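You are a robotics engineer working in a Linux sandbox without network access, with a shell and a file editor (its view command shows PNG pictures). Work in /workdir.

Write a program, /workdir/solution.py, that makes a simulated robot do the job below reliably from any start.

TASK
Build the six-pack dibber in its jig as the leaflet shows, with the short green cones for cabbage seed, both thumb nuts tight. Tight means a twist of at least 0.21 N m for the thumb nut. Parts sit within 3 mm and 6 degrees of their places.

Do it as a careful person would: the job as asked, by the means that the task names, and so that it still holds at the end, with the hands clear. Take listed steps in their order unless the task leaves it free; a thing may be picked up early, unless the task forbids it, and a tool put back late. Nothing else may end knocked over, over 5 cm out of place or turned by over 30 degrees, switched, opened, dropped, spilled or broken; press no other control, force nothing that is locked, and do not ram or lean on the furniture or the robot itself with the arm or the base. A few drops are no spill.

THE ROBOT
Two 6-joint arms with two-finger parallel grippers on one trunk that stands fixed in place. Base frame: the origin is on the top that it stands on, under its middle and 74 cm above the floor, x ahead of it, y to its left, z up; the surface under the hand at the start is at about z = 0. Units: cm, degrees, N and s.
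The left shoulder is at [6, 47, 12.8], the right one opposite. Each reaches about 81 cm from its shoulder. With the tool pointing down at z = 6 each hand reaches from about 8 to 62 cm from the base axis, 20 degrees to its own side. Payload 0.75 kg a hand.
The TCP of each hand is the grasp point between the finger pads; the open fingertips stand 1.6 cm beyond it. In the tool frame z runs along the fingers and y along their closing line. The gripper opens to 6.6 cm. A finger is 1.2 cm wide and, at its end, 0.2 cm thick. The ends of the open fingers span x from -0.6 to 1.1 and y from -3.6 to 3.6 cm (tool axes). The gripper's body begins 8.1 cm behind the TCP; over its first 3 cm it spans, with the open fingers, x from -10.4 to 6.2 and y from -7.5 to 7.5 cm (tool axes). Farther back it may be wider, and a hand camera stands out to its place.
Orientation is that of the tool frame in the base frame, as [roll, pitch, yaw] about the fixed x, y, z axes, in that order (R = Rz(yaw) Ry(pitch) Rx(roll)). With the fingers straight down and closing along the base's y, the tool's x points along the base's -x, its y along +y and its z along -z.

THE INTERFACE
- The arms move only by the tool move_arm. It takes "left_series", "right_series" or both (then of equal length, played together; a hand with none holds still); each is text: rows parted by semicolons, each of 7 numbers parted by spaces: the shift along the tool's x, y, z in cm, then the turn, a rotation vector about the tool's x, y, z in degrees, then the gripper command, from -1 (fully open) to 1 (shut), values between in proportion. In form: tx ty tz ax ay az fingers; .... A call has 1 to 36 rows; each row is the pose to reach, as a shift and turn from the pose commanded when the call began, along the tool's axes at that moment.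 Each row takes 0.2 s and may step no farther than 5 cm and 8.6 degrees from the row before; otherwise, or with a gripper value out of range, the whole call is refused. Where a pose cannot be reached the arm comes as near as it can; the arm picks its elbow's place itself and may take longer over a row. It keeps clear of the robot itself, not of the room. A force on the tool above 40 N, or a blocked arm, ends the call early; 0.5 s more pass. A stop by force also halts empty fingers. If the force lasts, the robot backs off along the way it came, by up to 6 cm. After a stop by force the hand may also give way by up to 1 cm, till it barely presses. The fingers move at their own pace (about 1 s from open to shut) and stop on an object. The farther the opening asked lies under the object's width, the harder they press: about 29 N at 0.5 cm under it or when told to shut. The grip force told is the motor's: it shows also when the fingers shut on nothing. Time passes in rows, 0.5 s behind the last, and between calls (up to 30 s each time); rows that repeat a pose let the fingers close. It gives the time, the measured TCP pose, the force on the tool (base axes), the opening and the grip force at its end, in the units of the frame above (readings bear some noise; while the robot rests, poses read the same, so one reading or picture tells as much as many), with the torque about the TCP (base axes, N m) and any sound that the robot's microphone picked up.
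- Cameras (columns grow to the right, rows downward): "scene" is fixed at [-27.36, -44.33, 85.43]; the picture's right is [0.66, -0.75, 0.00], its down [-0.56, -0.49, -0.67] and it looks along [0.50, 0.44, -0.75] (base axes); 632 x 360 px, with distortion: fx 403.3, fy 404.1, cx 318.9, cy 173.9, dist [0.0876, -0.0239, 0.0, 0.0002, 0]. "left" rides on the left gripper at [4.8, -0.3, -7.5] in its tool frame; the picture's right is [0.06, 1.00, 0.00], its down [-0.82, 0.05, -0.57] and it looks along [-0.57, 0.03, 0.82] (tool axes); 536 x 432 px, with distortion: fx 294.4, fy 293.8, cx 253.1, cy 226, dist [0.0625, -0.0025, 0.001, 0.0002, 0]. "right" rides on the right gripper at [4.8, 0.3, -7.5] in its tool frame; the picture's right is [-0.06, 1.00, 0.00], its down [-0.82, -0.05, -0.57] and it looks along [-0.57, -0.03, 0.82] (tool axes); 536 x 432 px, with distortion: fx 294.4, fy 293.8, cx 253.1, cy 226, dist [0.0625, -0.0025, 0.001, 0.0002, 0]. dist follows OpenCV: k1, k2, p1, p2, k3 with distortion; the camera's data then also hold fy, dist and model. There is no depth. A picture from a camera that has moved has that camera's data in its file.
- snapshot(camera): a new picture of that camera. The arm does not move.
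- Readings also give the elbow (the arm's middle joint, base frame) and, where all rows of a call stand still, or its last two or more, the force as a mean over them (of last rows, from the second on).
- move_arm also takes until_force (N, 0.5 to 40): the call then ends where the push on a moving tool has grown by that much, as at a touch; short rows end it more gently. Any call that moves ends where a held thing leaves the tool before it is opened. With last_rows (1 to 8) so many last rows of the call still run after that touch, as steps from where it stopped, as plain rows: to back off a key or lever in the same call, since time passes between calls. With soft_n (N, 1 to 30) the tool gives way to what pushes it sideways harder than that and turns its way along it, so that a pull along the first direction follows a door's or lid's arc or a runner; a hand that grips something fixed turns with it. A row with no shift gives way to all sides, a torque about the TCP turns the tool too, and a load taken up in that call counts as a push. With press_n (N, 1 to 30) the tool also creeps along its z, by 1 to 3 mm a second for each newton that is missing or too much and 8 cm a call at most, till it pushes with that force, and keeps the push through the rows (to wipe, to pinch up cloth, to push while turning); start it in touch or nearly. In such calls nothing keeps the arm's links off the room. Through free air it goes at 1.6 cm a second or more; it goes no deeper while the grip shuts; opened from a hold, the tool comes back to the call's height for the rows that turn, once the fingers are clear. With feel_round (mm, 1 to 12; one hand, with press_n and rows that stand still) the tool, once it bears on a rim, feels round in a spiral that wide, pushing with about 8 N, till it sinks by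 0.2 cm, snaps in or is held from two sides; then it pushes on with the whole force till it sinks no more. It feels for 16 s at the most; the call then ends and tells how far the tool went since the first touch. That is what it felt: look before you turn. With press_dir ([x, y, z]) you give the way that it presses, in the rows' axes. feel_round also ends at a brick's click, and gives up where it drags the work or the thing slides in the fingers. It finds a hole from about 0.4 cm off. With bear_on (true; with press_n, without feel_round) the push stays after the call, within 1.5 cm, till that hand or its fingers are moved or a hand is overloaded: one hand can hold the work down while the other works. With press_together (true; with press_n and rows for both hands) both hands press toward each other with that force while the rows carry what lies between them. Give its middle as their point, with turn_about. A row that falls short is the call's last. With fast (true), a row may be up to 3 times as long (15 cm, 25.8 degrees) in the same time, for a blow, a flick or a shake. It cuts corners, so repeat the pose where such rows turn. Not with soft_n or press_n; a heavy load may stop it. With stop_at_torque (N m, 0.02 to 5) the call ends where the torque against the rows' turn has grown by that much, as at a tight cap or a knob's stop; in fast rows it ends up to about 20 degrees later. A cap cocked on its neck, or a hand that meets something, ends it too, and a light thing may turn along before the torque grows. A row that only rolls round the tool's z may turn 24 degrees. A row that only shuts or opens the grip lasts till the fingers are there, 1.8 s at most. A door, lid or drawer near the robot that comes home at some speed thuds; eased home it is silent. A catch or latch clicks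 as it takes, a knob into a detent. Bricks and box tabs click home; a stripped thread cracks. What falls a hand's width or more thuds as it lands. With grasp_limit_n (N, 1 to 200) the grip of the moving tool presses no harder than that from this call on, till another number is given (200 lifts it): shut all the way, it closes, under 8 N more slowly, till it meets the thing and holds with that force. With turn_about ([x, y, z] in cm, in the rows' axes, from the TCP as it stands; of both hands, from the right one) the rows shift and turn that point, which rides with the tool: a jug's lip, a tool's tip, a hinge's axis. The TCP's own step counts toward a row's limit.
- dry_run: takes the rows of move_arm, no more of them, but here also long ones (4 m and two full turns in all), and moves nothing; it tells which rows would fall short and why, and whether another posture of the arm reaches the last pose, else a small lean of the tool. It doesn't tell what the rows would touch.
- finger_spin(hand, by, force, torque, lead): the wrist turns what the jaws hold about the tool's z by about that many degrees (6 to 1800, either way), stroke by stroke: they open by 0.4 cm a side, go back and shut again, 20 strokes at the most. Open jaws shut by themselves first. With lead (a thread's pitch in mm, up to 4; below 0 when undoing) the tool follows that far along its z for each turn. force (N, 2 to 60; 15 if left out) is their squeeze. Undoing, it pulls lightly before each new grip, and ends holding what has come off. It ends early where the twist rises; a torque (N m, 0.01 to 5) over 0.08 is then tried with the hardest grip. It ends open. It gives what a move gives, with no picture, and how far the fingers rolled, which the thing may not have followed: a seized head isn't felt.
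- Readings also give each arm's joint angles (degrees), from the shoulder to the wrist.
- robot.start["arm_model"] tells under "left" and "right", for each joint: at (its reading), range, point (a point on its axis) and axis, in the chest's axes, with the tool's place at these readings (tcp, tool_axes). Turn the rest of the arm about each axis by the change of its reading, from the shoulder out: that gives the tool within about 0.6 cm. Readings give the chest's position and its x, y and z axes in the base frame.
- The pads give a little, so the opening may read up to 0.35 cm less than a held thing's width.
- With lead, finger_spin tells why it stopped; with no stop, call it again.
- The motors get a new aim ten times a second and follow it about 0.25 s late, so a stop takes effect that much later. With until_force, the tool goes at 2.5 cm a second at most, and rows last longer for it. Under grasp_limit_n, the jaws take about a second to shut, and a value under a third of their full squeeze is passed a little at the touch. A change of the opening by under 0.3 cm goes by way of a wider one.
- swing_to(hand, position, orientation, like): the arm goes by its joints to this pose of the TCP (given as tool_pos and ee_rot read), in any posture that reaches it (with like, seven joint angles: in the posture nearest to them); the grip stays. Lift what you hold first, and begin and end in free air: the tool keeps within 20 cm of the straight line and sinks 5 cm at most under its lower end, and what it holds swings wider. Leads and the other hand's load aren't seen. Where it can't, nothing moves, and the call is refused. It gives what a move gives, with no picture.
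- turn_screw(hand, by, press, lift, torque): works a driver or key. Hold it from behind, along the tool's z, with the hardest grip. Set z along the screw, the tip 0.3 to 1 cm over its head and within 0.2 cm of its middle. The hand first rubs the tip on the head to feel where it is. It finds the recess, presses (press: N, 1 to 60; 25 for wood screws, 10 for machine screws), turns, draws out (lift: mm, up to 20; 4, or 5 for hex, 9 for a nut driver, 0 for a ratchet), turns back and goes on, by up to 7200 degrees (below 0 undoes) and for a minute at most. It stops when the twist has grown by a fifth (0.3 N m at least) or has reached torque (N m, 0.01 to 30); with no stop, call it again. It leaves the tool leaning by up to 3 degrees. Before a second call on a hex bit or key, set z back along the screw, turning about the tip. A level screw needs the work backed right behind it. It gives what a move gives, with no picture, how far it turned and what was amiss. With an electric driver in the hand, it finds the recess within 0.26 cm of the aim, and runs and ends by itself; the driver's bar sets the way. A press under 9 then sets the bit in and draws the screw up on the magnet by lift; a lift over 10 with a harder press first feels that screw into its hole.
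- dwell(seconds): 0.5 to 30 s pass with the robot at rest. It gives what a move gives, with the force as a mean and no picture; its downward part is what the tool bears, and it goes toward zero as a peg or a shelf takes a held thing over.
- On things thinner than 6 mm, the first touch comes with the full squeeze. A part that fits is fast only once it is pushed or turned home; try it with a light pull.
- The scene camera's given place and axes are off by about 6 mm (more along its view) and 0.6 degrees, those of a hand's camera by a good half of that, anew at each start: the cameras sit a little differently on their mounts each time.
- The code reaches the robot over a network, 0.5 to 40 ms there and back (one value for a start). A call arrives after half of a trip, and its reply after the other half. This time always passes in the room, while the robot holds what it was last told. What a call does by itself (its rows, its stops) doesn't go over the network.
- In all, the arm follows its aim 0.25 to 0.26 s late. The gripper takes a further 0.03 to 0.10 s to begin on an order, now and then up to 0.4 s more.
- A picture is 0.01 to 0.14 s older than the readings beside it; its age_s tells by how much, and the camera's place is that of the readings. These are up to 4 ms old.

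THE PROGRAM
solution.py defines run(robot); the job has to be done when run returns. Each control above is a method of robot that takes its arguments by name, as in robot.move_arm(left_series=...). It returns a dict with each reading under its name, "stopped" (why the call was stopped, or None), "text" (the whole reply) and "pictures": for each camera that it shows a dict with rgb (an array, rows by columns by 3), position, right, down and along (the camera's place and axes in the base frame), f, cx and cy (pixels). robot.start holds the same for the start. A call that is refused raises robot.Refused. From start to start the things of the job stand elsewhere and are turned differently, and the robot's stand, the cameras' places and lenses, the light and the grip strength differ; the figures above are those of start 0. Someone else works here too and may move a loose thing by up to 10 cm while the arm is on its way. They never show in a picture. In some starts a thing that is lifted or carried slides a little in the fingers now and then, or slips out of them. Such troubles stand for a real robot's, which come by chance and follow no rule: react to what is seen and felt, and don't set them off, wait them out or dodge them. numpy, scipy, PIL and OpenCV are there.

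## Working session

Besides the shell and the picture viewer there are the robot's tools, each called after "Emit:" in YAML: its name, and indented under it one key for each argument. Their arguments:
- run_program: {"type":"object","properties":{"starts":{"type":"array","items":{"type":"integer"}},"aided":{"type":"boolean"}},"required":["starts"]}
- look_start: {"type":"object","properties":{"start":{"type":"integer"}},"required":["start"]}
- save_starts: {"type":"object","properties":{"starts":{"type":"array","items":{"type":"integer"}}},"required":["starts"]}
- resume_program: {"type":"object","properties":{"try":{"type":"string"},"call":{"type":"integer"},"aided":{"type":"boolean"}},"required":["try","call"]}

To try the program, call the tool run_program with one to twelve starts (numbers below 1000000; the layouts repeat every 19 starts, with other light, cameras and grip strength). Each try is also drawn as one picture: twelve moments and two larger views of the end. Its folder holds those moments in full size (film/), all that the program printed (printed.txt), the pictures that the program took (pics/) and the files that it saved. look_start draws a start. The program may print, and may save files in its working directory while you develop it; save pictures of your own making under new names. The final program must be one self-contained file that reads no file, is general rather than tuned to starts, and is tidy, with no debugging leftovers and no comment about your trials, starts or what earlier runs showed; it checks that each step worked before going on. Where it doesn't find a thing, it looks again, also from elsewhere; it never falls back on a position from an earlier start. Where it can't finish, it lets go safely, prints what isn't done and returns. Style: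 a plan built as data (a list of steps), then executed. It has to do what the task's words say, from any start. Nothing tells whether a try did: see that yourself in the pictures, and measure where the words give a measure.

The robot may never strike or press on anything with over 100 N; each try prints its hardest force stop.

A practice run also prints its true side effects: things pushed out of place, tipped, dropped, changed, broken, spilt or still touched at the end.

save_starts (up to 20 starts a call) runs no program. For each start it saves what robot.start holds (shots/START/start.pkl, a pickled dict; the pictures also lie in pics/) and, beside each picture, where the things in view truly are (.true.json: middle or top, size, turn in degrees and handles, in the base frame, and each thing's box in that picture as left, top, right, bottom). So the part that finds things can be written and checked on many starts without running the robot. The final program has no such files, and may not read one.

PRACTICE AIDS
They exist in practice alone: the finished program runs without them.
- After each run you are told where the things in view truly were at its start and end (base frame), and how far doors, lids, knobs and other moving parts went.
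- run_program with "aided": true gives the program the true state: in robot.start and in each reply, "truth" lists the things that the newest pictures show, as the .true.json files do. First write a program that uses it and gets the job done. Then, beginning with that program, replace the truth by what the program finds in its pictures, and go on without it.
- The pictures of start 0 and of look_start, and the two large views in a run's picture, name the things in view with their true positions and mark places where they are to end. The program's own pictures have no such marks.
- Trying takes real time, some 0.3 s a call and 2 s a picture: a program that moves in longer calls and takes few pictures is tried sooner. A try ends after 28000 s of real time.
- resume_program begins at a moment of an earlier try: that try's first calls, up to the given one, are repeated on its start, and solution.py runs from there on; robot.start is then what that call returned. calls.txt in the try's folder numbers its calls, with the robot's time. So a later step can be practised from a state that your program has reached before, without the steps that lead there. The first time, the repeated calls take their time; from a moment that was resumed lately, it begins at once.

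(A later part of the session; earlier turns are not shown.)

```bash
cd /workdir && cat r.py && cat x9.py && wc -l src/*.py
```

```text
RESUME=("025_start31",242); LAST=6
_slide = Hand.slide_on
def xslide(self, pose, hover):
    arm = self.arm
    for trial in range(TRIALS):
        err = RNG.normal(0, (0.15, 0.15, 0.3)); n0 = TAP.n
        self.align(pose @ on_bench(*err), hover, 0.07); _slide(self, pose @ on_bench(*err), hover)
        print("RESULT", self.kind.name, self.grip.tilt, err, TAP.n - n0, [(t["centre"], t.get("tilt")) for t in TAP.truth if t["name"] == "dibber plate"])
        arm.line(self.tool_for(pose, hover + 0.5)); arm.reset_aim(); self.measure()
    self.align(pose, hover, 0.07); _slide(self, pose, hover)
Hand.slide_on = xslide
TRIALS = 7; RNG = np.random.default_rng(5)
  205 src/10_geom.py
  205 src/20_view.py
  140 src/30_arm.py
  116 src/40_things.py
  181 src/45_parts.py
   81 src/50_routes.py
  129 src/55_grasps.py
  178 src/70_job.py
  276 src/80_fit.py
  152 src/90_plan.py
 1663 total
```

Emit:
resume_program:
  try: "025_start31"
  call: 242
  aided: true

```text
start 31: the program ran to its end; ended at 2553 s after 824 calls; force stops 0; side effects: none; picture: runs/027_start31/film.png
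truly, at the start (base frame, cm): short cone middle [31.5, 34.1, 2.0], turned 157.0 degrees; short cone middle [50.2, 21.3, 2.0], turned 94.0 degrees; short cone middle [28.2, 12.3, 2.0], turned -121.0 degrees; short cone middle [32.1, -4.3, 2.0], turned -145.0 degrees; short cone middle [30.5, 20.9, 2.0], turned 115.0 degrees; short cone middle [46.7, 11.6, 2.0], turned 51.0 degrees; keeper plate middle [31.8, -29.5, 0.6], turned 82.0 degrees; dibber handle middle [39.9, -35.4, 1.0], turned -91.0 degrees; spacer middle [14.0, -24.0, 2.0], turned -15.0 degrees; thumb nut middle [49.0, 18.8, 0.9], turned 57.0 degrees; thumb nut middle [24.3, -11.3, 0.9], turned -176.0 degrees; dibber plate middle [40.0, -5.0, 9.7], turned -90.0 degrees; long cone middle [34.9, 25.2, 4.1], turned -92.0 degrees; cone block middle [37.2, 22.8, 3.1], turned -92.0 degrees; long cone middle [39.8, 29.6, 4.1], turned -92.0 degrees; leaflet middle [66.7, -7.5, 13.3], turned -88.0 degrees
truly, at the end (base frame, cm): short cone middle [38.1, -4.9, 4.7], turned 16.0 degrees; short cone middle [42.2, -0.9, 4.7], turned -75.0 degrees; short cone middle [38.1, -9.0, 4.7], turned 48.0 degrees; short cone middle [38.0, -0.9, 4.7], turned 79.0 degrees; keeper plate middle [40.1, -5.0, 7.3], turned -90.0 degrees; dibber handle middle [39.9, -35.4, 1.0], turned -91.0 degrees; spacer middle [40.1, 2.4, 9.9], turned 36.0 degrees; spacer middle [40.0, -12.3, 9.9], turned 88.0 degrees; thumb nut middle [49.0, 18.8, 0.9], turned 57.0 degrees; thumb nut middle [24.3, -11.3, 0.9], turned -176.0 degrees; long cone middle [39.8, 29.6, 4.1], turned -92.0 degrees; long cone middle [34.9, 25.2, 4.1], turned -92.0 degrees; dibber plate middle [40.1, -4.9, 9.7], turned -90.0 degrees; cone block middle [37.2,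 22.8, 3.1], turned -92.0 degrees; leaflet middle [66.7, -7.5, 13.3], turned -88.0 degrees
GAVE UP slide the two spacers onto the studs calls 1066 cpu 45 ['the keeper plate does not go onto the studs', 'stopped in row 7 (right hand): the arm was blocked', 'the spacer is not where it was', 'a spacer is not to be seen', 'a spacer is not to be seen', 'a spacer is not to be seen']
```

```bash
cd /workdir && grep "RESULT\|felt\|Setback" runs/027*/out.txt | cut -c1-250 | head -80; cat src/80_fit.py
```

```text
  [268] felt 8.58 -> 8.28 pose is now the measured one
  [276] felt 8.59 -> 6.57 pose is now the measured one
  [278] felt 6.57 -> 0.03 , 0.0], [-0.0001, 0.0, 1.0]]
RESULT keeper plate 5 [-0.12 -0.2  -0.07] 15 [([40.1, -5.1, 9.7], 0)]
  [289] felt 8.70 -> 8.48 , 0.0], [-0.0001, 0.0, 1.0]]
  [299] felt 8.85 -> 8.55 , 0.0], [-0.0002, 0.0, 1.0]]
  [311] felt 8.67 -> 8.54 , 0.0], [-0.0001, 0.0, 1.0]]
  [319] felt 8.65 -> 8.63 , 0.0], [-0.0002, 0.0, 1.0]]
  [328] felt 8.67 -> 8.60 , 0.0], [-0.0002, 0.0, 1.0]]
  [335] felt 8.71 -> 8.61 , 0.0], [-0.0002, 0.0, 1.0]]
  [347] felt 8.80 -> 8.61 , 0.0], [-0.0001, 0.0, 1.0]]
  [356] felt 8.77 -> 8.59 , 0.0], [-0.0002, 0.0, 1.0]]
  [364] felt 8.58 -> 8.61 , 0.0], [-0.0002, 0.0, 1.0]]
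  [375] felt 8.77 -> 8.58 , 0.0], [-0.0002, 0.0, 1.0]]
  [385] felt 8.65 -> 8.57 , 0.0], [-0.0002, 0.0, 1.0]]
  [394] felt 8.78 -> 8.60 , 0.0], [-0.0001, 0.0, 1.0]]
Setback in 'lay the keeper plate on the cones': the keeper plate does not go onto the studs
  [447] felt 8.67 -> 8.53 , 0.0], [-0.0002, 0.0, 1.0]]
  [455] felt 8.80 -> 8.63 , 0.0], [-0.0002, 0.0, 1.0]]
  [468] felt 8.64 -> 2.69  1.0, 0.0], [0.0, 0.0, 1.0]]
  [470] felt 2.69 -> -0.03 , 0.0], [-0.0002, 0.0, 1.0]]
RESULT keeper plate 10 [-0.08 -0.12  0.22] 29 [([39.9, -5.1, 9.7], 0)]
  [480] felt 8.84 -> 1.65  1.0, 0.0], [0.0, 0.0, 1.0]]
  [482] felt 1.65 -> -0.06 pose is now the measured one
RESULT keeper plate 10 [ 0.25  0.04 -0.37] 9 [([40.1, -4.9, 9.7], 0)]
  [493] felt 8.62 -> 6.74 pose is now the measured one
  [495] felt 6.74 -> 0.16 , 0.0], [-0.0001, 0.0, 1.0]]
RESULT keeper plate 10 [-0.14  0.24  0.06] 10 [([40.1, -5.1, 9.7], 0)]
  [505] felt 8.73 -> 1.88  1.0, 0.0], [0.0, 0.0, 1.0]]
  [507] felt 1.88 -> 0.12 , 0.0], [-0.0002, 0.0, 1.0]]
RESULT keeper plate 10 [-0.26 -0.01 -0.35] 9 [([40.1, -4.9, 9.7], 0)]
  [515] felt 8.61 -> 2.94  1.0, 0.0], [0.0, 0.0, 1.0]]
  [517] felt 2.94 -> 0.32 pose is now the measured one
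RESULT keeper plate 10 [-0.09 -0.07 -0.21] 7 [([40.1, -4.9, 9.7], 0)]
  [528] felt 8.86 -> 2.33  1.0, 0.0], [0.0, 0.0, 1.0]]
  [530] felt 2.33 -> 0.79 01], [-0.0001, 0.0001, 1.0]]
  [532] felt 0.79 -> 0.66 01], [-0.0001, 0.0001, 1.0]]
  [540] felt 8.66 -> 2.28  1.0, 0.0], [0.0, 0.0, 1.0]]
  [542] felt 2.28 -> 0.05 pose is now the measured one
RESULT keeper plate 10 [ 0.08 -0.01 -0.18] 22 [([39.9, -5.1, 9.7], 0)]
  [550] felt 8.62 -> 3.09  1.0, 0.0], [0.0, 0.0, 1.0]]
  [552] felt 3.09 -> 0.18 , 0.0], [-0.0002, 0.0, 1.0]]
RESULT keeper plate 10 [ 0.06  0.12 -0.49] 7 [([40.1, -4.9, 9.7], 0)]
  [562] felt 8.61 -> 0.75  1.0, 0.0], [0.0, 0.0, 1.0]]
  [564] felt 0.75 -> -0.03 , 0.0], [-0.0001, 0.0, 1.0]]
  [595] felt 7.60 -> 6.55 , 0.0], [-0.0002, 0.0, 1.0]]
  [597] felt 6.55 -> -0.73 pose is now the measured one
RESULT spacer 0 [-0.04 -0.15 -0.05] 8 [([40.1, -4.9, 9.7], 0)]
  [606] felt 7.52 -> 5.17 pose is now the measured one
  [608] felt 5.17 -> -0.02  1.0, 0.0], [0.0, 0.0, 1.0]]
RESULT spacer 0 [-0.19  0.   -0.01] 8 [([40.1, -4.9, 9.7], 0)]
  [619] felt 7.63 -> 1.00  1.0, 0.0], [0.0, 0.0, 1.0]]
  [621] felt 1.00 -> -0.76 01], [-0.0001, 0.0001, 1.0]]
RESULT spacer 0 [-0.05 -0.16 -0.12] 10 [([39.9, -5.1, 9.7], 0)]
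  [631] felt 7.48 -> 5.18 pose is now the measured one
  [633] felt 5.18 -> -0.53 pose is now the measured one
RESULT spacer 0 [-0.16 -0.2   0.07] 9 [([40.0, -4.9, 9.7], 0)]
  [642] felt 7.60 -> 0.52  1.0, 0.0], [0.0, 0.0, 1.0]]
  [644] felt 0.52 -> -0.36 , 0.0], [-0.0002, 0.0, 1.0]]
RESULT spacer 0 [-0.17  0.18  0.21] 8 [([40.0, -4.9, 9.7], 0)]
  [652] felt 7.55 -> 5.42 pose is now the measured one
  [654] felt 5.42 -> -0.35 pose is now the measured one
RESULT spacer 0 [-0.3   0.04 -0.33] 7 [([40.1, -4.9, 9.7], 0)]
  [663] felt 7.47 -> 5.35 pose is now the measured one
  [665] felt 5.35 -> -0.37 , 0.0], [-0.0001, 0.0, 1.0]]
RESULT spacer 0 [ 0.    0.01 -0.6 ] 8 [([40.0, -5.1, 9.7], 0)]
  [676] felt 7.47 -> 5.36 pose is now the measured one
  [678] felt 5.36 -> -0.44 01], [-0.0001, 0.0001, 1.0]]
  [708] felt 7.40 -> -0.12 , 0.0], [-0.0001, 0.0, 1.0]]
RESULT spacer -25 [-0.04 -0.04  0.29] 7 [([40.0, -5.1, 9.7], 0)]
  [714] felt 7.48 -> 1.11  1.0, 0.0], [0.0, 0.0, 1.0]]
  [716] felt 1.11 -> -0.07 , 0.0], [-0.0001, 0.0, 1.0]]
RESULT spacer -25 [-0.18  0.11 -0.33] 5 [([39.9, -5.1, 9.7], 0)]
Setback in 'slide the two spacers onto the studs': stopped in row 7 (right hand): the arm was blocked; the commanded pose is now the measured one
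Setback in 'slide the two spacers onto the studs': the spacer is not where it was
Setback in 'slide the two spacers onto the studs': a spacer is not to be seen
Setback in 'slide the two spacers onto the studs': a spacer is not to be seen
Setback in 'slide the two spacers onto the studs': a spacer is not to be seen
Setback in 'slide the two spacers onto the studs': a spacer is not to be seen
Setback in 'slide the two spacers onto the studs': a spacer is not to be seen


# ---------------------------------------------------------------- handling the parts

class Hand:
    """An arm at work on one part."""

    def __init__(self, bench, part, arm, grip):
        self.bench, self.part, self.kind, self.arm, self.grip = bench, part, part.kind, arm, grip
        self.held, self.taken, self.share = inverse(grip.tool), None, None
        self.opening = min(grip.width + PLAY, FINGER_OPEN)

    def holds(self):
        return self.arm.asked_opening == 0 and any(abs(self.arm.opening - grip.width) < 0.45 for grip in self.kind.grips)

    def tool_for(self, pose, rise=0.0):
        return shifted(pose, rise * UP) @ inverse(self.held)

    def approach(self):
        """Brings the open fingers around the part, seeing it from ever closer by."""
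        arm, part = self.arm, self.part
        self.bench.travel(arm, arm.chain.joints(self.tool_for(part.pose) @ frame(-LOOK_BACK * UP)), self.opening)
        for back, tolerance in ((LOOK_BACK / 3, 0.2), (0, 0.08)):
            view = arm.look()
            doubt = (0.4, 0.4, 0, 0, 0, 2) if lean(part.pose) < 0.1 else (0.1, 0.2, 0.1, 2, 2, 2)
            pose, share = self.kind.fit([view], part.pose, doubt, self.bench.in_sight(part), (12, 7, 4, 2))
            LOG("before", view, self.kind, pose, share, part.pose)
            if share < SEEN - 0.1 * (not back):
                raise Setback(f"the {self.kind.name} is not where it was")
            part.pose, goal = pose, self.tool_for(pose) @ frame(-back * UP)
            if room(arm.chain, arm.chain.joints(goal), hand_spheres(self.opening), self.bench.obstacles(part)).min() < -0.1:
                raise Setback(f"there is no room for the hand at the {self.kind.name}")
            if arm.line(goal):
                raise Setback("the hand met something")
            arm.settle(goal, tolerance)

    def close(self):
        self.arm.set_fingers(0)
        self.taken = self.arm.pose
        if not self.holds():
            raise Setback(f"the {self.kind.name} is not in the grip")

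    def pick(self):
        self.approach()
        self.close()
        error = apply(inverse(self.arm.pose), self.part.middle) - self.kind.middle(self.held)
        self.held = shifted(self.held, error * (1, 0, 1))
        self.measure()
        if self.arm.line(shifted(self.arm.pose, lift_from(self.part.pose) * UP)):
            raise Setback(f"the {self.kind.name} did not come along")
        self.measure()

    def measure(self):
        """Sees how the part sits in the fingers. A round part's depth and tilt are taken from that only once it has slid."""
        if not self.holds():
            raise Setback(f"the {self.kind.name} has left the grip")
        view, solids = self.arm.look(), self.bench.in_sight(self.part)
        tool = view.camera @ inverse(self.arm.mount)
        guess = tool @ self.held
        from_above = abs(unit(view.camera[:3, 3] - self.kind.middle(guess)) @ guess[:3, 2]) > 0.6
        doubt = (0.2 * from_above, 0.1, 0.2 * (not from_above), 0, 0, 0) if self.kind.is_round else (0.2, 0.1, 0.2, 0.5, 2, 0.5)
        pose, share = self.kind.fit([view], guess, doubt, solids, (12, 7, 4, 2))
        moved = self.kind.is_round and self.share is not None and length(pose[:3, 3] - guess[:3, 3]) > 0.12
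        LOG("held", view, self.kind, pose, share, guess)
        if moved or share < max(SEEN, (self.share or 0) - 0.2):
            slid, better = max((self.kind.fit([view], self.kind.tilted(shifted(guess, -fall * UP), tilt),
                                              (0.3, 0.1, 0.3, 1, 5, 1), solids, (16, 10, 6, 3, 2))
                                for fall in (0, 0.5) for tilt in (0, -10, 10)), key=lambda result: result[1])
            LOG("slid", view, self.kind, slid, better, guess)
            if moved or better > max(share + 0.12, SEEN):
                pose, share = slid, 0 if self.kind is NUT else better
            if share < 0.35:
                raise Setback(f"the {self.kind.name} sits badly in the fingers")
        self.part.pose, self.held, self.share = pose, inverse(tool) @ pose, share

    def best_turn(self, goal):
        """How to turn the part at the goal, how far the hand can roll on from there, and at what height to let go."""
        solids = self.bench.obstacles(self.part)
        for drop in goal.drop + np.array([0, 0.25, 0.5, 0.8]):
            tools = np.array([self.tool_for(goal.pose @ self.kind.turns, rise) for rise in way_down(goal._replace(drop=drop))])
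            costs = strain(self.arm, tools, hand_spheres(self.opening), solids)
            if np.isfinite(costs.min()):
                rolls = arcs(np.isfinite(costs))
                best = (costs - rolls * (self.kind is NUT and goal.seat is not None)).argmin()
                return self.kind.turns[best], rolls[best], drop
        raise Setback(f"the {self.kind.name} cannot be set down as it sits in the fingers")

    def put(self, goal):
        """Sets the part down, by stages and as far as it goes."""
        arm = self.arm
        turned, arc, drop = self.best_turn(goal)
        pose = goal.pose @ turned
        above = arm.chain.joints(self.tool_for(pose, goal.hover))
        self.bench.travel(arm, raised(above, 3), part=self.part, held=self.held)
        arm.follow([above], APPROACH_STEP)
        self.measure()
        self.align(pose, goal.hover, 0.3 if goal.seat is None else 0.07)
        if goal.seat is not None and self.kind in SLIDING:
            self.slide_on(pose, goal.hover)
        else:
            self.lower(pose, goal.hover, drop)
        if self.kind is NUT and goal.seat is not None:
            self.roll(shifted(pose, drop * UP), 0, arc)
        self.withdraw(goal.hover - drop)
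        self.part.pose = goal.pose
        if goal.seat is not None and not self.bench.check_seat(self.part, goal, [arm.look()]):
            raise Setback(f"the {self.kind.name} is not in its place")

    def align(self, pose, rise, tolerance):
        self.arm.settle(self.tool_for(pose, rise), tolerance, apply(self.held, self.kind.skin))

    def height_over(self, pose):
        return (apply(self.arm.pose @ self.held, self.kind.skin) - apply(pose, self.kind.skin))[:, 2].max()

    def lower(self, pose, start, end):
        for rise in np.linspace(start, end, int((start - end) / 2) + 2)[1:]:
            if self.arm.line(self.tool_for(pose, rise), FITTING_STEP, touching=True) or self.height_over(pose) > rise + 1:
                raise Setback(f"the {self.kind.name} does not go down into its place")
            LOG_TEXT("down %.1f lag %.2f" % (rise, self.height_over(pose) - rise))

    def slide_on(self, pose, hover):
        """Feels the part down over the studs' tops and shoulders; where it sticks, it starts afresh a little aside."""
        for attempt in range(12):
            before = self.height_over(pose)
            self.arm.feel_down(max(before, 1))
            self.measure()
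            LOG_TEXT("felt %.2f -> %.2f %s" % (before, self.height_over(pose), TAP.log[-2][2]["text"].split("\n")[-1][-28:]))
            if self.height_over(pose) < 0.5:
                return
            if self.height_over(pose) > before - 0.4:
                self.arm.line(shifted(self.arm.pose, (hover + 0.5 - self.height_over(pose)) * UP))
                self.arm.reset_aim()
                self.measure()
                self.align(pose @ frame(0.06 * np.sqrt(attempt) * turn(2, 137.5 * attempt)[:, 0]), hover, 0.07)
        raise Setback(f"the {self.kind.name} does not go onto the studs")

    def roll(self, pose, start, end, **options):
        """Turns the hand along a nut's thread, between two angles from the nut's pose."""
        angles = np.linspace(start, end, int(abs(end - start) / 10) + 2)[1:]
        tools = self.tool_for(pose @ frame(-PITCH * angles[:, None] / 360 * UP, turn(2, -angles)))
        return self.arm.follow(self.arm.chain.joints(tools), touching=True, **options)

    def withdraw(self, rise):
        """Opens the fingers and takes them up and away."""
        arm = self.arm
        arm.set_fingers(max(self.opening, arm.opening))
        arm.follow(climb(arm.chain, arm.joints, max(rise, 2) + 3), APPROACH_STEP)

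    def put_back(self):
        """Returns a part that is still held to where it was taken."""
        arm = self.arm
        if length(arm.pose[:3, 3] - self.taken[:3, 3]) > 1:
            if length(self.part.middle - self.bench.jig[:3, 3]) < 20:
                arm.follow(climb(arm.chain, arm.joints, max(STUD_TOP + 1 - self.part.pose[2, 3], 1)), APPROACH_STEP)
            self.bench.travel(arm, arm.chain.joints(shifted(self.taken, LIFT * UP)), part=self.part, held=self.held)
            arm.line(shifted(self.taken, 0.1 * UP), FITTING_STEP, touching=True)
        self.part.pose = arm.pose @ self.held

    def carry(self, goal):
        """Moves the part to the goal. After a setback it is put back and looked for."""
        if goal.seat is not None and self.kind is not CONE:
            self.bench.sight_plate(self.arm, self.arm.chain.joints(self.tool_for(goal.pose @ self.best_turn(goal)[0], goal.hover)))
            goal = seats(self.bench.jig, self.kind)[goal.seat]
        try:
            self.pick()
            self.put(goal)
        except MISHAPS as setback:
            LOG_TEXT(setback)
            if self.holds():
                self.put_back()
            spot = self.kind.middle(self.arm.pose @ self.held) if self.arm.asked_opening == 0 else self.part.middle
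            self.withdraw(3)
            self.bench.search(self.part, np.minimum(spot, (np.inf, np.inf, PLATE_TOP)))
            raise

    def nudge(self, shift):
        """Pushes the part over the bench and looks where it has got to."""
        try:
            self.approach()
            self.arm.line(shifted(self.tool_for(self.part.pose), shift), FITTING_STEP, touching=True)
        finally:
            self.withdraw(4)
            self.bench.search(self.part, self.part.middle + shift / 2)


def arcs(free):
    """For each of the turns of a round part: by how many degrees the hand can roll on from there, clockwise."""
    return np.array([max(np.cumprod(np.roll(free[::-1], k + 1)).sum() - 1, 0) for k in range(len(free))]) * 360 / len(free)


# ---------------------------------------------------------------- the thumb nuts

SNUG, TIGHT, AMPLY_TIGHT, TWIST_PER_DEGREE = 0.17, 0.33, 0.41, 0.006
OVER_NUT = 1.6


class Spinner(Hand):
    """A hand that turns a nut on its stud, stroke by stroke. The twists that it reads include up to 0.1 N m of friction."""

    def __init__(self, bench, nut, enough_arc):
        poses = frame(nut.pose[:3, 3]) @ NUT.turns
        options = [(arm, grip, arcs(np.isfinite(strain(
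            arm, np.array([shifted(poses @ grip.tool, rise * UP) for rise in (-0.5, OVER_NUT)]),
            hand_spheres(grip.width + 1.3), bench.obstacles(nut))))) for arm in bench.arms for grip in NUT.grips if grip.seats]
        arm, grip, arc = max(options, key=lambda option: min(option[2].max(), enough_arc + option[2].max() / 100)
                             - 2 * abs(option[1].tilt))
        if not arc.max():
            raise Setback("no hand can turn the thumb nut")
        super().__init__(bench, nut, arm, grip)
        self.opening, self.arc, nut.pose = grip.width + 1.3, arc.max(), poses[arc.argmax()]
        self.turned, self.step = 0, 6

    def roll_back(self, tolerance):
        """Opens and returns to where a stroke begins, over the nut so that the fingers cannot catch on the handle."""
        arm, nut = self.arm, self.part
        arm.set_fingers(self.opening)
        arm.line(shifted(arm.pose, OVER_NUT * UP))
        arm.reset_aim()
        nut.pose = shifted(nut.pose, -min(PITCH * self.turned / 360, nut.pose[2, 3] - NUT_HOME) * UP)
        if self.roll(shifted(nut.pose, OVER_NUT * UP), self.turned, 0):
            raise Setback("the hand met something")
        arm.settle(self.tool_for(nut.pose, OVER_NUT), 0.25)
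        arm.line(self.tool_for(nut.pose))
        arm.settle(self.tool_for(nut.pose), tolerance)
        self.turned = 0

    def advance(self, degrees, **options):
        """Turns on by so many degrees, as far as the stroke allows. Returns why it was stopped, or None."""
        start, self.turned = self.turned, min(self.turned + degrees, self.arc)
        stopped = self.roll(self.part.pose, start, self.turned, **options)
        if stopped:
            self.turned = max((heading(self.part.pose[:3, 0]) - heading((self.arm.pose @ self.held)[:3, 0]) + 10) % 360 - 10, 1)
        if not self.holds():
            raise Setback("the thumb nut has left the grip")
        return stopped

    def spin(self):
        """Whole strokes, while the nut is far from the handle and turns freely."""
        while self.part.pose[2, 3] > NUT_HOME + 0.3:
            self.close()
            stopped = self.advance(self.arc, stop_at_torque=0.14)
            LOG_TEXT("spin %d z %.2f %s" % (self.turned, self.part.pose[2, 3], self.arm.pose[:3, 3]))
            self.roll_back(0.13)
            if stopped:
                return

    def stroke(self, wanted):
        """One stroke, by steps that grow while the nut runs free and shorten near the wanted twist. Returns the most."""
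        idle = self.arm.mean_twist()
        self.close()
        end, most = self.arc, 0
        while self.turned < end and most < wanted:
            if self.advance(self.step):
                raise Setback("the hand met something")
            twist = self.arm.mean_twist() - idle
            LOG_TEXT("turn %d %.2f w %.2f z %.2f idle %.2f" % (self.turned, twist, self.arm.opening, self.part.pose[2, 3], idle))
            most = max(most, twist)
            if most < SNUG - 0.02:
                self.step = min(2.5 * self.step, 42)
            else:
                longest = 1.4 * self.step if self.step < 15 else 10
                self.step, end = np.clip(0.5 * (wanted - most) / TWIST_PER_DEGREE, 5, longest), min(end, self.turned + 60)
        return most

    def turn_to(self, wanted):
        """Turns till the twist is read; three strokes that get the nut tight before the fingers slip also do."""
        self.spin()
        tight = 0
        for _ in range(int(3000 / self.arc) + 10):
            most = self.stroke(wanted)
            tight += most > TIGHT
            if most >= wanted or tight == 3:
                return
            self.step = self.step if most < SNUG - 0.02 else 6
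            self.roll_back(0.08)
        raise Setback("the thumb nut does not get tight")
```

```bash
cd /workdir && cat src/10_geom.py src/30_arm.py
```

```text
"""Builds the six-pack dibber in its jig: six short cones, keeper plate, two spacers, handle, two thumb nuts.

The hands survey the bench and calibrate themselves on the dibber plate. Then the steps of PLAN are carried out:
each part is measured in the hand camera, gripped, measured again in the grip, fitted and checked.
Units: cm, degrees, N. Poses are 4 x 4 matrices in the base frame; a part's origin is the middle of its underside.
"""
from collections import namedtuple
from contextlib import suppress

import cv2
import numpy as np
from scipy.ndimage import gaussian_filter1d
from scipy.optimize import linear_sum_assignment
from scipy.spatial.transform import Rotation

# ---------------------------------------------------------------- geometry

UP = np.array([0.0, 0.0, 1.0])


def turn(axis, degrees):
    """Rotation matrices about the x (0), y (1) or z (2) axis."""
    angle = np.radians(degrees)
    j, k = (axis + 1) % 3, (axis + 2) % 3
    rot = np.zeros(np.shape(angle) + (3, 3))
    rot[..., axis, axis] = 1
    rot[..., j, j] = rot[..., k, k] = np.cos(angle)
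    rot[..., k, j], rot[..., j, k] = np.sin(angle), -np.sin(angle)
    return rot


def frame(position=(0, 0, 0), rot=np.eye(3)):
    position = np.asarray(position, float)
    pose = np.zeros(np.broadcast_shapes(position.shape[:-1], rot.shape[:-2]) + (4, 4))
    pose[..., :3, :3], pose[..., :3, 3], pose[..., 3, 3] = rot, position, 1
    return pose


def inverse(pose):
    return np.linalg.inv(pose)


def apply(pose, points):
    return np.asarray(points, float) @ np.swapaxes(pose[..., :3, :3], -1, -2) + (
        pose[:3, 3] if pose.ndim == 2 else pose[..., None, :3, 3])


def from_row(row):
    """The pose of a shift and a rotation vector."""
    return frame(row[..., :3], Rotation.from_rotvec(row[..., 3:6], degrees=True).as_matrix())


def to_row(pose):
    return np.concatenate([pose[..., :3, 3], Rotation.from_matrix(pose[..., :3, :3]).as_rotvec(degrees=True)], -1)


def shifted(pose, shift):
    return frame(shift) @ pose


def length(vectors):
    return np.linalg.norm(vectors, axis=-1)


def unit(vectors):
    return vectors / np.maximum(length(vectors), 1e-9)[..., None]


def angle_between(a, b):
    return np.degrees(np.arccos(np.clip(np.sum(unit(a) * unit(b), -1), -1, 1)))


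def lean(pose):
    return angle_between(pose[..., :3, 2], UP)


def heading(vector):
    return np.degrees(np.arctan2(vector[..., 1], vector[..., 0]))


def ring(radius, z, centre=(0, 0), count=32):
    angle = np.linspace(0, 2 * np.pi, count, endpoint=False)
    return np.c_[centre[0] + radius * np.cos(angle), centre[1] + radius * np.sin(angle), np.full(count, z)]


def corners(half_x, half_y, *heights):
    return np.array([[x, y, z] for x in (-half_x, half_x) for y in (-half_y, half_y) for z in heights], float)


class Solid:
    """A box standing on the origin of its pose, with its upright edges rounded (so also a cylinder)."""

    def __init__(self, pose, half_x, half_y, height, rounding=0.0, alike=False):
        self.into = inverse(pose @ frame((0, 0, height / 2)))
        self.half = np.array([half_x, half_y, height / 2])
        self.rounding, self.alike = rounding, alike

    def distance(self, points):
        d = np.abs(apply(self.into, points)) - self.half
        x, y = d[..., 0] + self.rounding, d[..., 1] + self.rounding
        flat = np.hypot(np.maximum(x, 0), np.maximum(y, 0)) + np.minimum(np.maximum(x, y), 0) - self.rounding
        return np.hypot(np.maximum(flat, 0), np.maximum(d[..., 2], 0)) + np.minimum(np.maximum(flat, d[..., 2]), 0)

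    def hides(self, eye, points):
        """Whether the solid stands between the eye and each point; one that looks alike also hides it from behind."""
        start, rays = apply(self.into, eye), self.into[:3, :3] @ (points - eye).T + 1e-9
        a, b = (-self.half - start)[:, None] / rays, (self.half - start)[:, None] / rays
        enter, leave = np.maximum(np.minimum(a, b).max(0), 0), np.minimum(np.maximum(a, b).min(0), 9 if self.alike else 1)
        hidden = enter < leave
        if self.rounding and hidden.any():
            hidden[hidden] = self.distance(eye + (enter + leave)[hidden, None] / 2 * (points[hidden] - eye)) < 0
        return hidden


def cylinder(pose, radius, height):
    return Solid(pose, radius, radius, height, radius)


# ---------------------------------------------------------------- the arms

UPPER_ARM, FOREARM, HAND, ELBOW_STRAIGHT = 30.594, 30.0, 19.98, 11.31
TOOL_AXES = np.array([[0.0, 0, 1], [0, 1, 0], [-1, 0, 0]])
POINTING_DOWN = np.diag([-1.0, 1, -1])
JOINT_LOW = np.array([-168, -95, 29, -120, 15, -168])
JOINT_HIGH = np.array([168, 64, 168, 120, 121, 168])
FINGER_OPEN, FINGERTIP = 6.6, 1.6


class Chain:
    """The kinematics of the right arm (side 1) or the left one (side -1), its shoulder shifted and tilted by an error."""

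    def __init__(self, side, error=np.zeros(6)):
        self.side, self.base = side, frame((6.0, -47.0 * side, 12.8)) @ from_row(error)
        self.shoulder = self.base[:3, 3]

    def links(self, joints):
        """The elbow, the wrist and the tool's pose."""
        q = np.moveaxis(np.asarray(joints, float), -1, 0)
        swing = self.base[:3, :3] @ turn(2, self.side * q[0])
        elbow = self.shoulder + UPPER_ARM * (swing @ turn(1, q[1] + ELBOW_STRAIGHT - 90))[..., 0]
        forearm = swing @ turn(1, q[1] + q[2] - 90) @ turn(0, self.side * q[3])
        wrist = elbow + FOREARM * forearm[..., 0]
        rot = forearm @ turn(1, q[4]) @ turn(0, self.side * q[5]) @ TOOL_AXES
        return elbow, wrist, frame(wrist + HAND * rot[..., 2], rot)

    def pose(self, joints):
        return self.links(joints)[-1]

    def joints(self, pose):
        """Elbow up and wrist bent down; out of reach the elbow comes out straight."""
        pose = inverse(self.base) @ pose
        wrist = pose[..., :3, 3] - HAND * pose[..., :3, 2]
        reach, swing = length(wrist), heading(wrist)
        bend = np.arccos(np.clip((reach ** 2 - UPPER_ARM ** 2 - FOREARM ** 2) / (2 * UPPER_ARM * FOREARM), -1, 1))
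        rise = np.arcsin(wrist[..., 2] / reach) + np.arctan2(FOREARM * np.sin(bend), UPPER_ARM + FOREARM * np.cos(bend))
        lift, elbow = 90 - ELBOW_STRAIGHT - np.degrees(rise), np.degrees(bend) + ELBOW_STRAIGHT
        m = np.swapaxes(turn(2, swing) @ turn(1, lift + elbow - 90), -1, -2) @ pose[..., :3, :3] @ TOOL_AXES.T
        roll, spin = np.arctan2(m[..., 1, 0], -m[..., 2, 0]), np.arctan2(m[..., 0, 1], m[..., 0, 2])
        return np.stack([self.side * swing, lift, elbow, self.side * np.degrees(roll),
                         np.degrees(np.arccos(np.clip(m[..., 0, 0], -1, 1))), self.side * np.degrees(spin)], -1)

    def sag(self, joints):
        """By how much each joint's aim has to lead for the weight that it bears."""
        elbow, wrist, tool = self.links(joints)
        tcp, outward = tool[..., :3, 3], unit((wrist - self.shoulder) * (1, 1, 0))
        out = [np.sum((point - self.shoulder) * outward, -1) / 100 for point in (elbow, wrist, tcp)]
        lead = np.zeros(np.shape(joints))
        lead[..., 1] = -2.02 * out[0] - 0.25 * out[1] - 1.21 * out[2]
        lead[..., 2] = 0.95 * (out[1] - out[0]) - 2.38 * (out[2] - out[0])
        lead[..., 3] = 0.025 * self.side * np.sum(np.cross(tcp - wrist, UP) * unit(wrist - elbow), -1)
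        return lead

    def spheres(self, joints, in_hand):
        """The centres and radii of the spheres in the tool frame, of the forearm and of the upper arm."""
        elbow, wrist, tool = self.links(joints)
        steps = np.linspace(0, 1, 6)[:, None]
        forearm = wrist[..., None, :] + steps * (elbow - wrist)[..., None, :]
        upper_arm = elbow[..., None, :] + steps[1:3] * (self.shoulder - elbow)[..., None, :]
        return np.concatenate([apply(tool, in_hand[:, :3]), forearm, upper_arm], -2), np.r_[in_hand[:, 3], [4.5] * 8]


def within_limits(joints):
    return ((joints > JOINT_LOW) & (joints < JOINT_HIGH)).all(-1)


def finger_section(z):
    """The span in x, the gap to the gripping plane and the thickness of a finger at a z of the tool."""
    levels = (-8.1, -5.2, -2.3, 0.0, FINGERTIP)
    return [np.interp(z, levels, values) for values in ((-2.5, -2.5, -1.55, -0.8, -0.25), (2.7, 2.7, 1.9, 1.3, 0.85),
                                                        (0.4, 0.4, 0.0, 0.0, 0.0), (2.5, 2.7, 2.1, 1.0, 0.2))]


def hand_spheres(opening):
    """Rows of x, y, z and radius that fill the gripper, in the tool frame."""
    spheres = []
    for z in (1.45, 1.1, 0.65, 0.1, -0.6, -1.5, -2.6, -3.9, -5.2, -6.8):
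        back, front, gap, thickness = finger_section(z)
        radius = thickness / 2
        spheres += [(x, sign * (opening / 2 + gap + radius), z, radius)
                    for sign in (-1, 1) for x in np.linspace(back + 0.8 * radius, front - 0.8 * radius, 3)]
    spheres += [(x, y, -9.5, 1.6) for x in (-0.2, 1.0) for y in np.linspace(-6.3, 6.3, 8)]
    spheres += [(5.0, 0, -8.3, 1.15), (3.4, 0, -9.2, 1.2), (-3.8, 0, -12, 2.2)]
    spheres += [(x, y, z, 1.7) for x in (-10.2, -7.4) for y in (-1.4, 1.4) for z in (-11, -12.8)]
    spheres += [(0, 0, z, 3.7) for z in (-12, -15, -18, -21)]
    return np.array(spheres)


# ---------------------------------------------------------------- moving

FRICTION = np.array([0.05, 0.62, 0.39, 0.14, 0.2, 0.13])
TRAVEL_STEP, APPROACH_STEP, FITTING_STEP = 3.0, 1.0, 0.4


class Setback(Exception):
    """A step did not work out; it may be tried again."""


MISHAPS = (Setback, ValueError, IndexError, cv2.error)


class Arm:
    """One arm in true coordinates: its readings are corrected by the joints' offsets, its aim for sag and friction."""

    def __init__(self, robot, name):
        self.robot, self.name = robot, name
        self.chain = self.nominal = Chain(1 if name == "right" else -1)
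        self.offsets, self.slack, self.bias, self.friction = *np.zeros((3, 6)), FRICTION
        self.asked_opening, self.aim, self.aim_known = FINGER_OPEN, None, False
        self.take(robot.start)
        picture = robot.start["pictures"][name]
        self.mount = self.nominal_mount = inverse(self.nominal.pose(self.reading)) @ camera_pose(picture)
        self.bench_colour = np.median(picture["rgb"][:150].reshape(-1, 3), 0)
        self.guess_aim()

    @property
    def joints(self):
        return self.reading + self.offsets

    @property
    def pose(self):
        return self.chain.pose(self.joints)

    def take(self, reply):
        rot = Rotation.from_euler("xyz", reply[self.name + "_ee_rot"], degrees=True).as_matrix()
        self.reading = self.nominal.joints(frame(reply[self.name + "_tool_pos"], rot))
        self.opening, self.twist = reply[self.name + "_width"], -rot[:, 2] @ reply[self.name + "_wrist_torque"]
        return reply

    def guess_aim(self):
        """After a stop the aim is known only from where the arm is."""
        self.aim, self.aim_known = self.reading + self.chain.sag(self.joints) + self.slack, False
        self.bias = np.zeros(6)

    def reset_aim(self):
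        """In free air: makes the robot's aim the one that is reckoned with here, once the two have drifted apart."""
        if self.aim_known and abs(self.bias).max() < 1.2:
            return
        self.guess_aim()
        pose = self.nominal.pose(self.aim)
        angles = Rotation.from_matrix(pose[:3, :3]).as_euler("xyz", degrees=True)
        with suppress(self.robot.Refused):
            self.take(self.robot.swing_to(hand=self.name, position=pose[:3, 3].tolist(), orientation=angles.tolist(),
                                          like=np.insert(self.aim, 2, 0).tolist()))
            self.aim_known = True

    def send(self, aims, **options):
        rows = to_row(inverse(self.nominal.pose(self.aim)) @ self.nominal.pose(aims))
        fingers = 1 - 2 * self.asked_opening / FINGER_OPEN
        series = ";".join(" ".join(f"{value:.4f}" for value in (*row, fingers)) for row in rows)
        try:
            reply = self.take(self.robot.move_arm(**{self.name + "_series": series}, **options))
        except self.robot.Refused as refusal:
            raise Setback(f"a move was refused: {refusal}") from refusal
        self.aim = aims[-1]
        if not reply["stopped"] and "out of reach" in reply["text"]:
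            reply["stopped"] = "the arm fell short"
        if reply["stopped"]:
            self.guess_aim()
        return reply

    def follow(self, waypoints, step=TRAVEL_STEP, touching=False, **options):
        """Goes through joint waypoints by at most so many cm a row. Returns why it was stopped, or None."""
        knots = np.vstack([self.joints, waypoints])
        path = np.vstack([knots[:1]] + [np.linspace(a, b, 21)[1:] for a, b in zip(knots, knots[1:])])
        poses = self.chain.pose(path)
        moves = to_row(inverse(poses[:-1]) @ poses[1:])
        rows = np.r_[0, np.cumsum(np.maximum(length(moves[:, :3]) / step, length(moves[:, 3:]) / 6.5) + 1e-9)]
        marks = np.linspace(0, rows[-1], int(rows[-1]) + 2)[1:]
        marks = np.r_[marks[:-1], rows[-1] - 0.3 * marks[0], rows[-1], rows[-1]]
        path = np.array([np.interp(marks, rows, joint) for joint in path.T]).T
        aims, previous, old_slack = [self.aim], knots[0], self.slack
        for joints, lead in zip(path, self.chain.sag(path)):
            self.slack = np.clip(self.slack + 10 * (joints - previous), -self.friction, self.friction)
            aim, previous = joints - self.offsets + lead + self.slack + self.bias, joints
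            move = to_row(inverse(self.nominal.pose(aims[-1])) @ self.nominal.pose(aim))
            aims += list(np.linspace(aims[-1], aim, int(max(length(move[:3]) / 4.6, length(move[3:]) / 8)) + 2)[1:])
        for part in np.array_split(aims[1:], (len(aims) + 34) // 36):
            stopped = self.send(part, **options)["stopped"]
            if stopped:
                return stopped
        if not touching:
            error = (path[-1] - self.joints) / max(abs(path[-1] - self.joints).max(), 1)
            reversal = (self.slack - old_slack) / self.friction * (rows[-1] < 1)
            self.bias = np.clip(self.bias + 0.45 * error, -2, 2)
            self.friction = np.clip(self.friction + 0.08 * error * reversal, 0.5 * FRICTION, 1.15 * FRICTION)
        return None

    def line(self, goal, step=APPROACH_STEP, **options):
        """Moves the tool straight to a pose."""
        start = self.pose
        move = to_row(inverse(start) @ goal)
        parts = np.linspace(0, 1, int(length(move[:3]) + length(move[3:]) / 5) + 2)[1:, None]
        return self.follow(self.chain.joints(start @ from_row(parts * move)), step, **options)

    def settle(self, goal, tolerance, points=(0, 0, FINGERTIP)):
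        """Corrects till points of the tool are where the goal has them; their height counts half."""
        for tries in range(10):
            miss = length((apply(self.pose, points) - apply(goal, points)) * (1, 1, 0.5)).mean()
            TRIES.append((tries, tolerance, miss, self.name, self.friction))
            if miss < tolerance * 1.08 ** tries:
                return
            if tries > 1 and miss > 1 or self.line(goal):
                raise Setback("the hand does not get to its place")

    def feel_down(self, depth):
        """Presses straight down, and feels round for the way on wherever the held part bears on a rim."""
        lower = self.aim + self.chain.joints(shifted(self.pose, -depth * UP)) - self.joints
        way = unit((inverse(self.nominal.pose(self.aim)) @ self.nominal.pose(lower))[:3, 3])
        self.send(np.array([self.aim, self.aim]), press_n=6, press_dir=way.tolist(), feel_round=5)
        self.guess_aim()

    def set_fingers(self, opening):
        self.asked_opening = float(np.clip(opening, 0, FINGER_OPEN))
        self.send(np.array([self.aim, self.aim]))

    def mean_twist(self):
        """The torque against the tool's roll, over a few readings."""
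        twists = [self.twist]
        for _ in range(3):
            self.send(self.aim[None])
            twists.append(self.twist)
        return np.mean(twists)

    def look(self):
        return View(self, self.robot.snapshot(camera=self.name)["pictures"][self.name])
```

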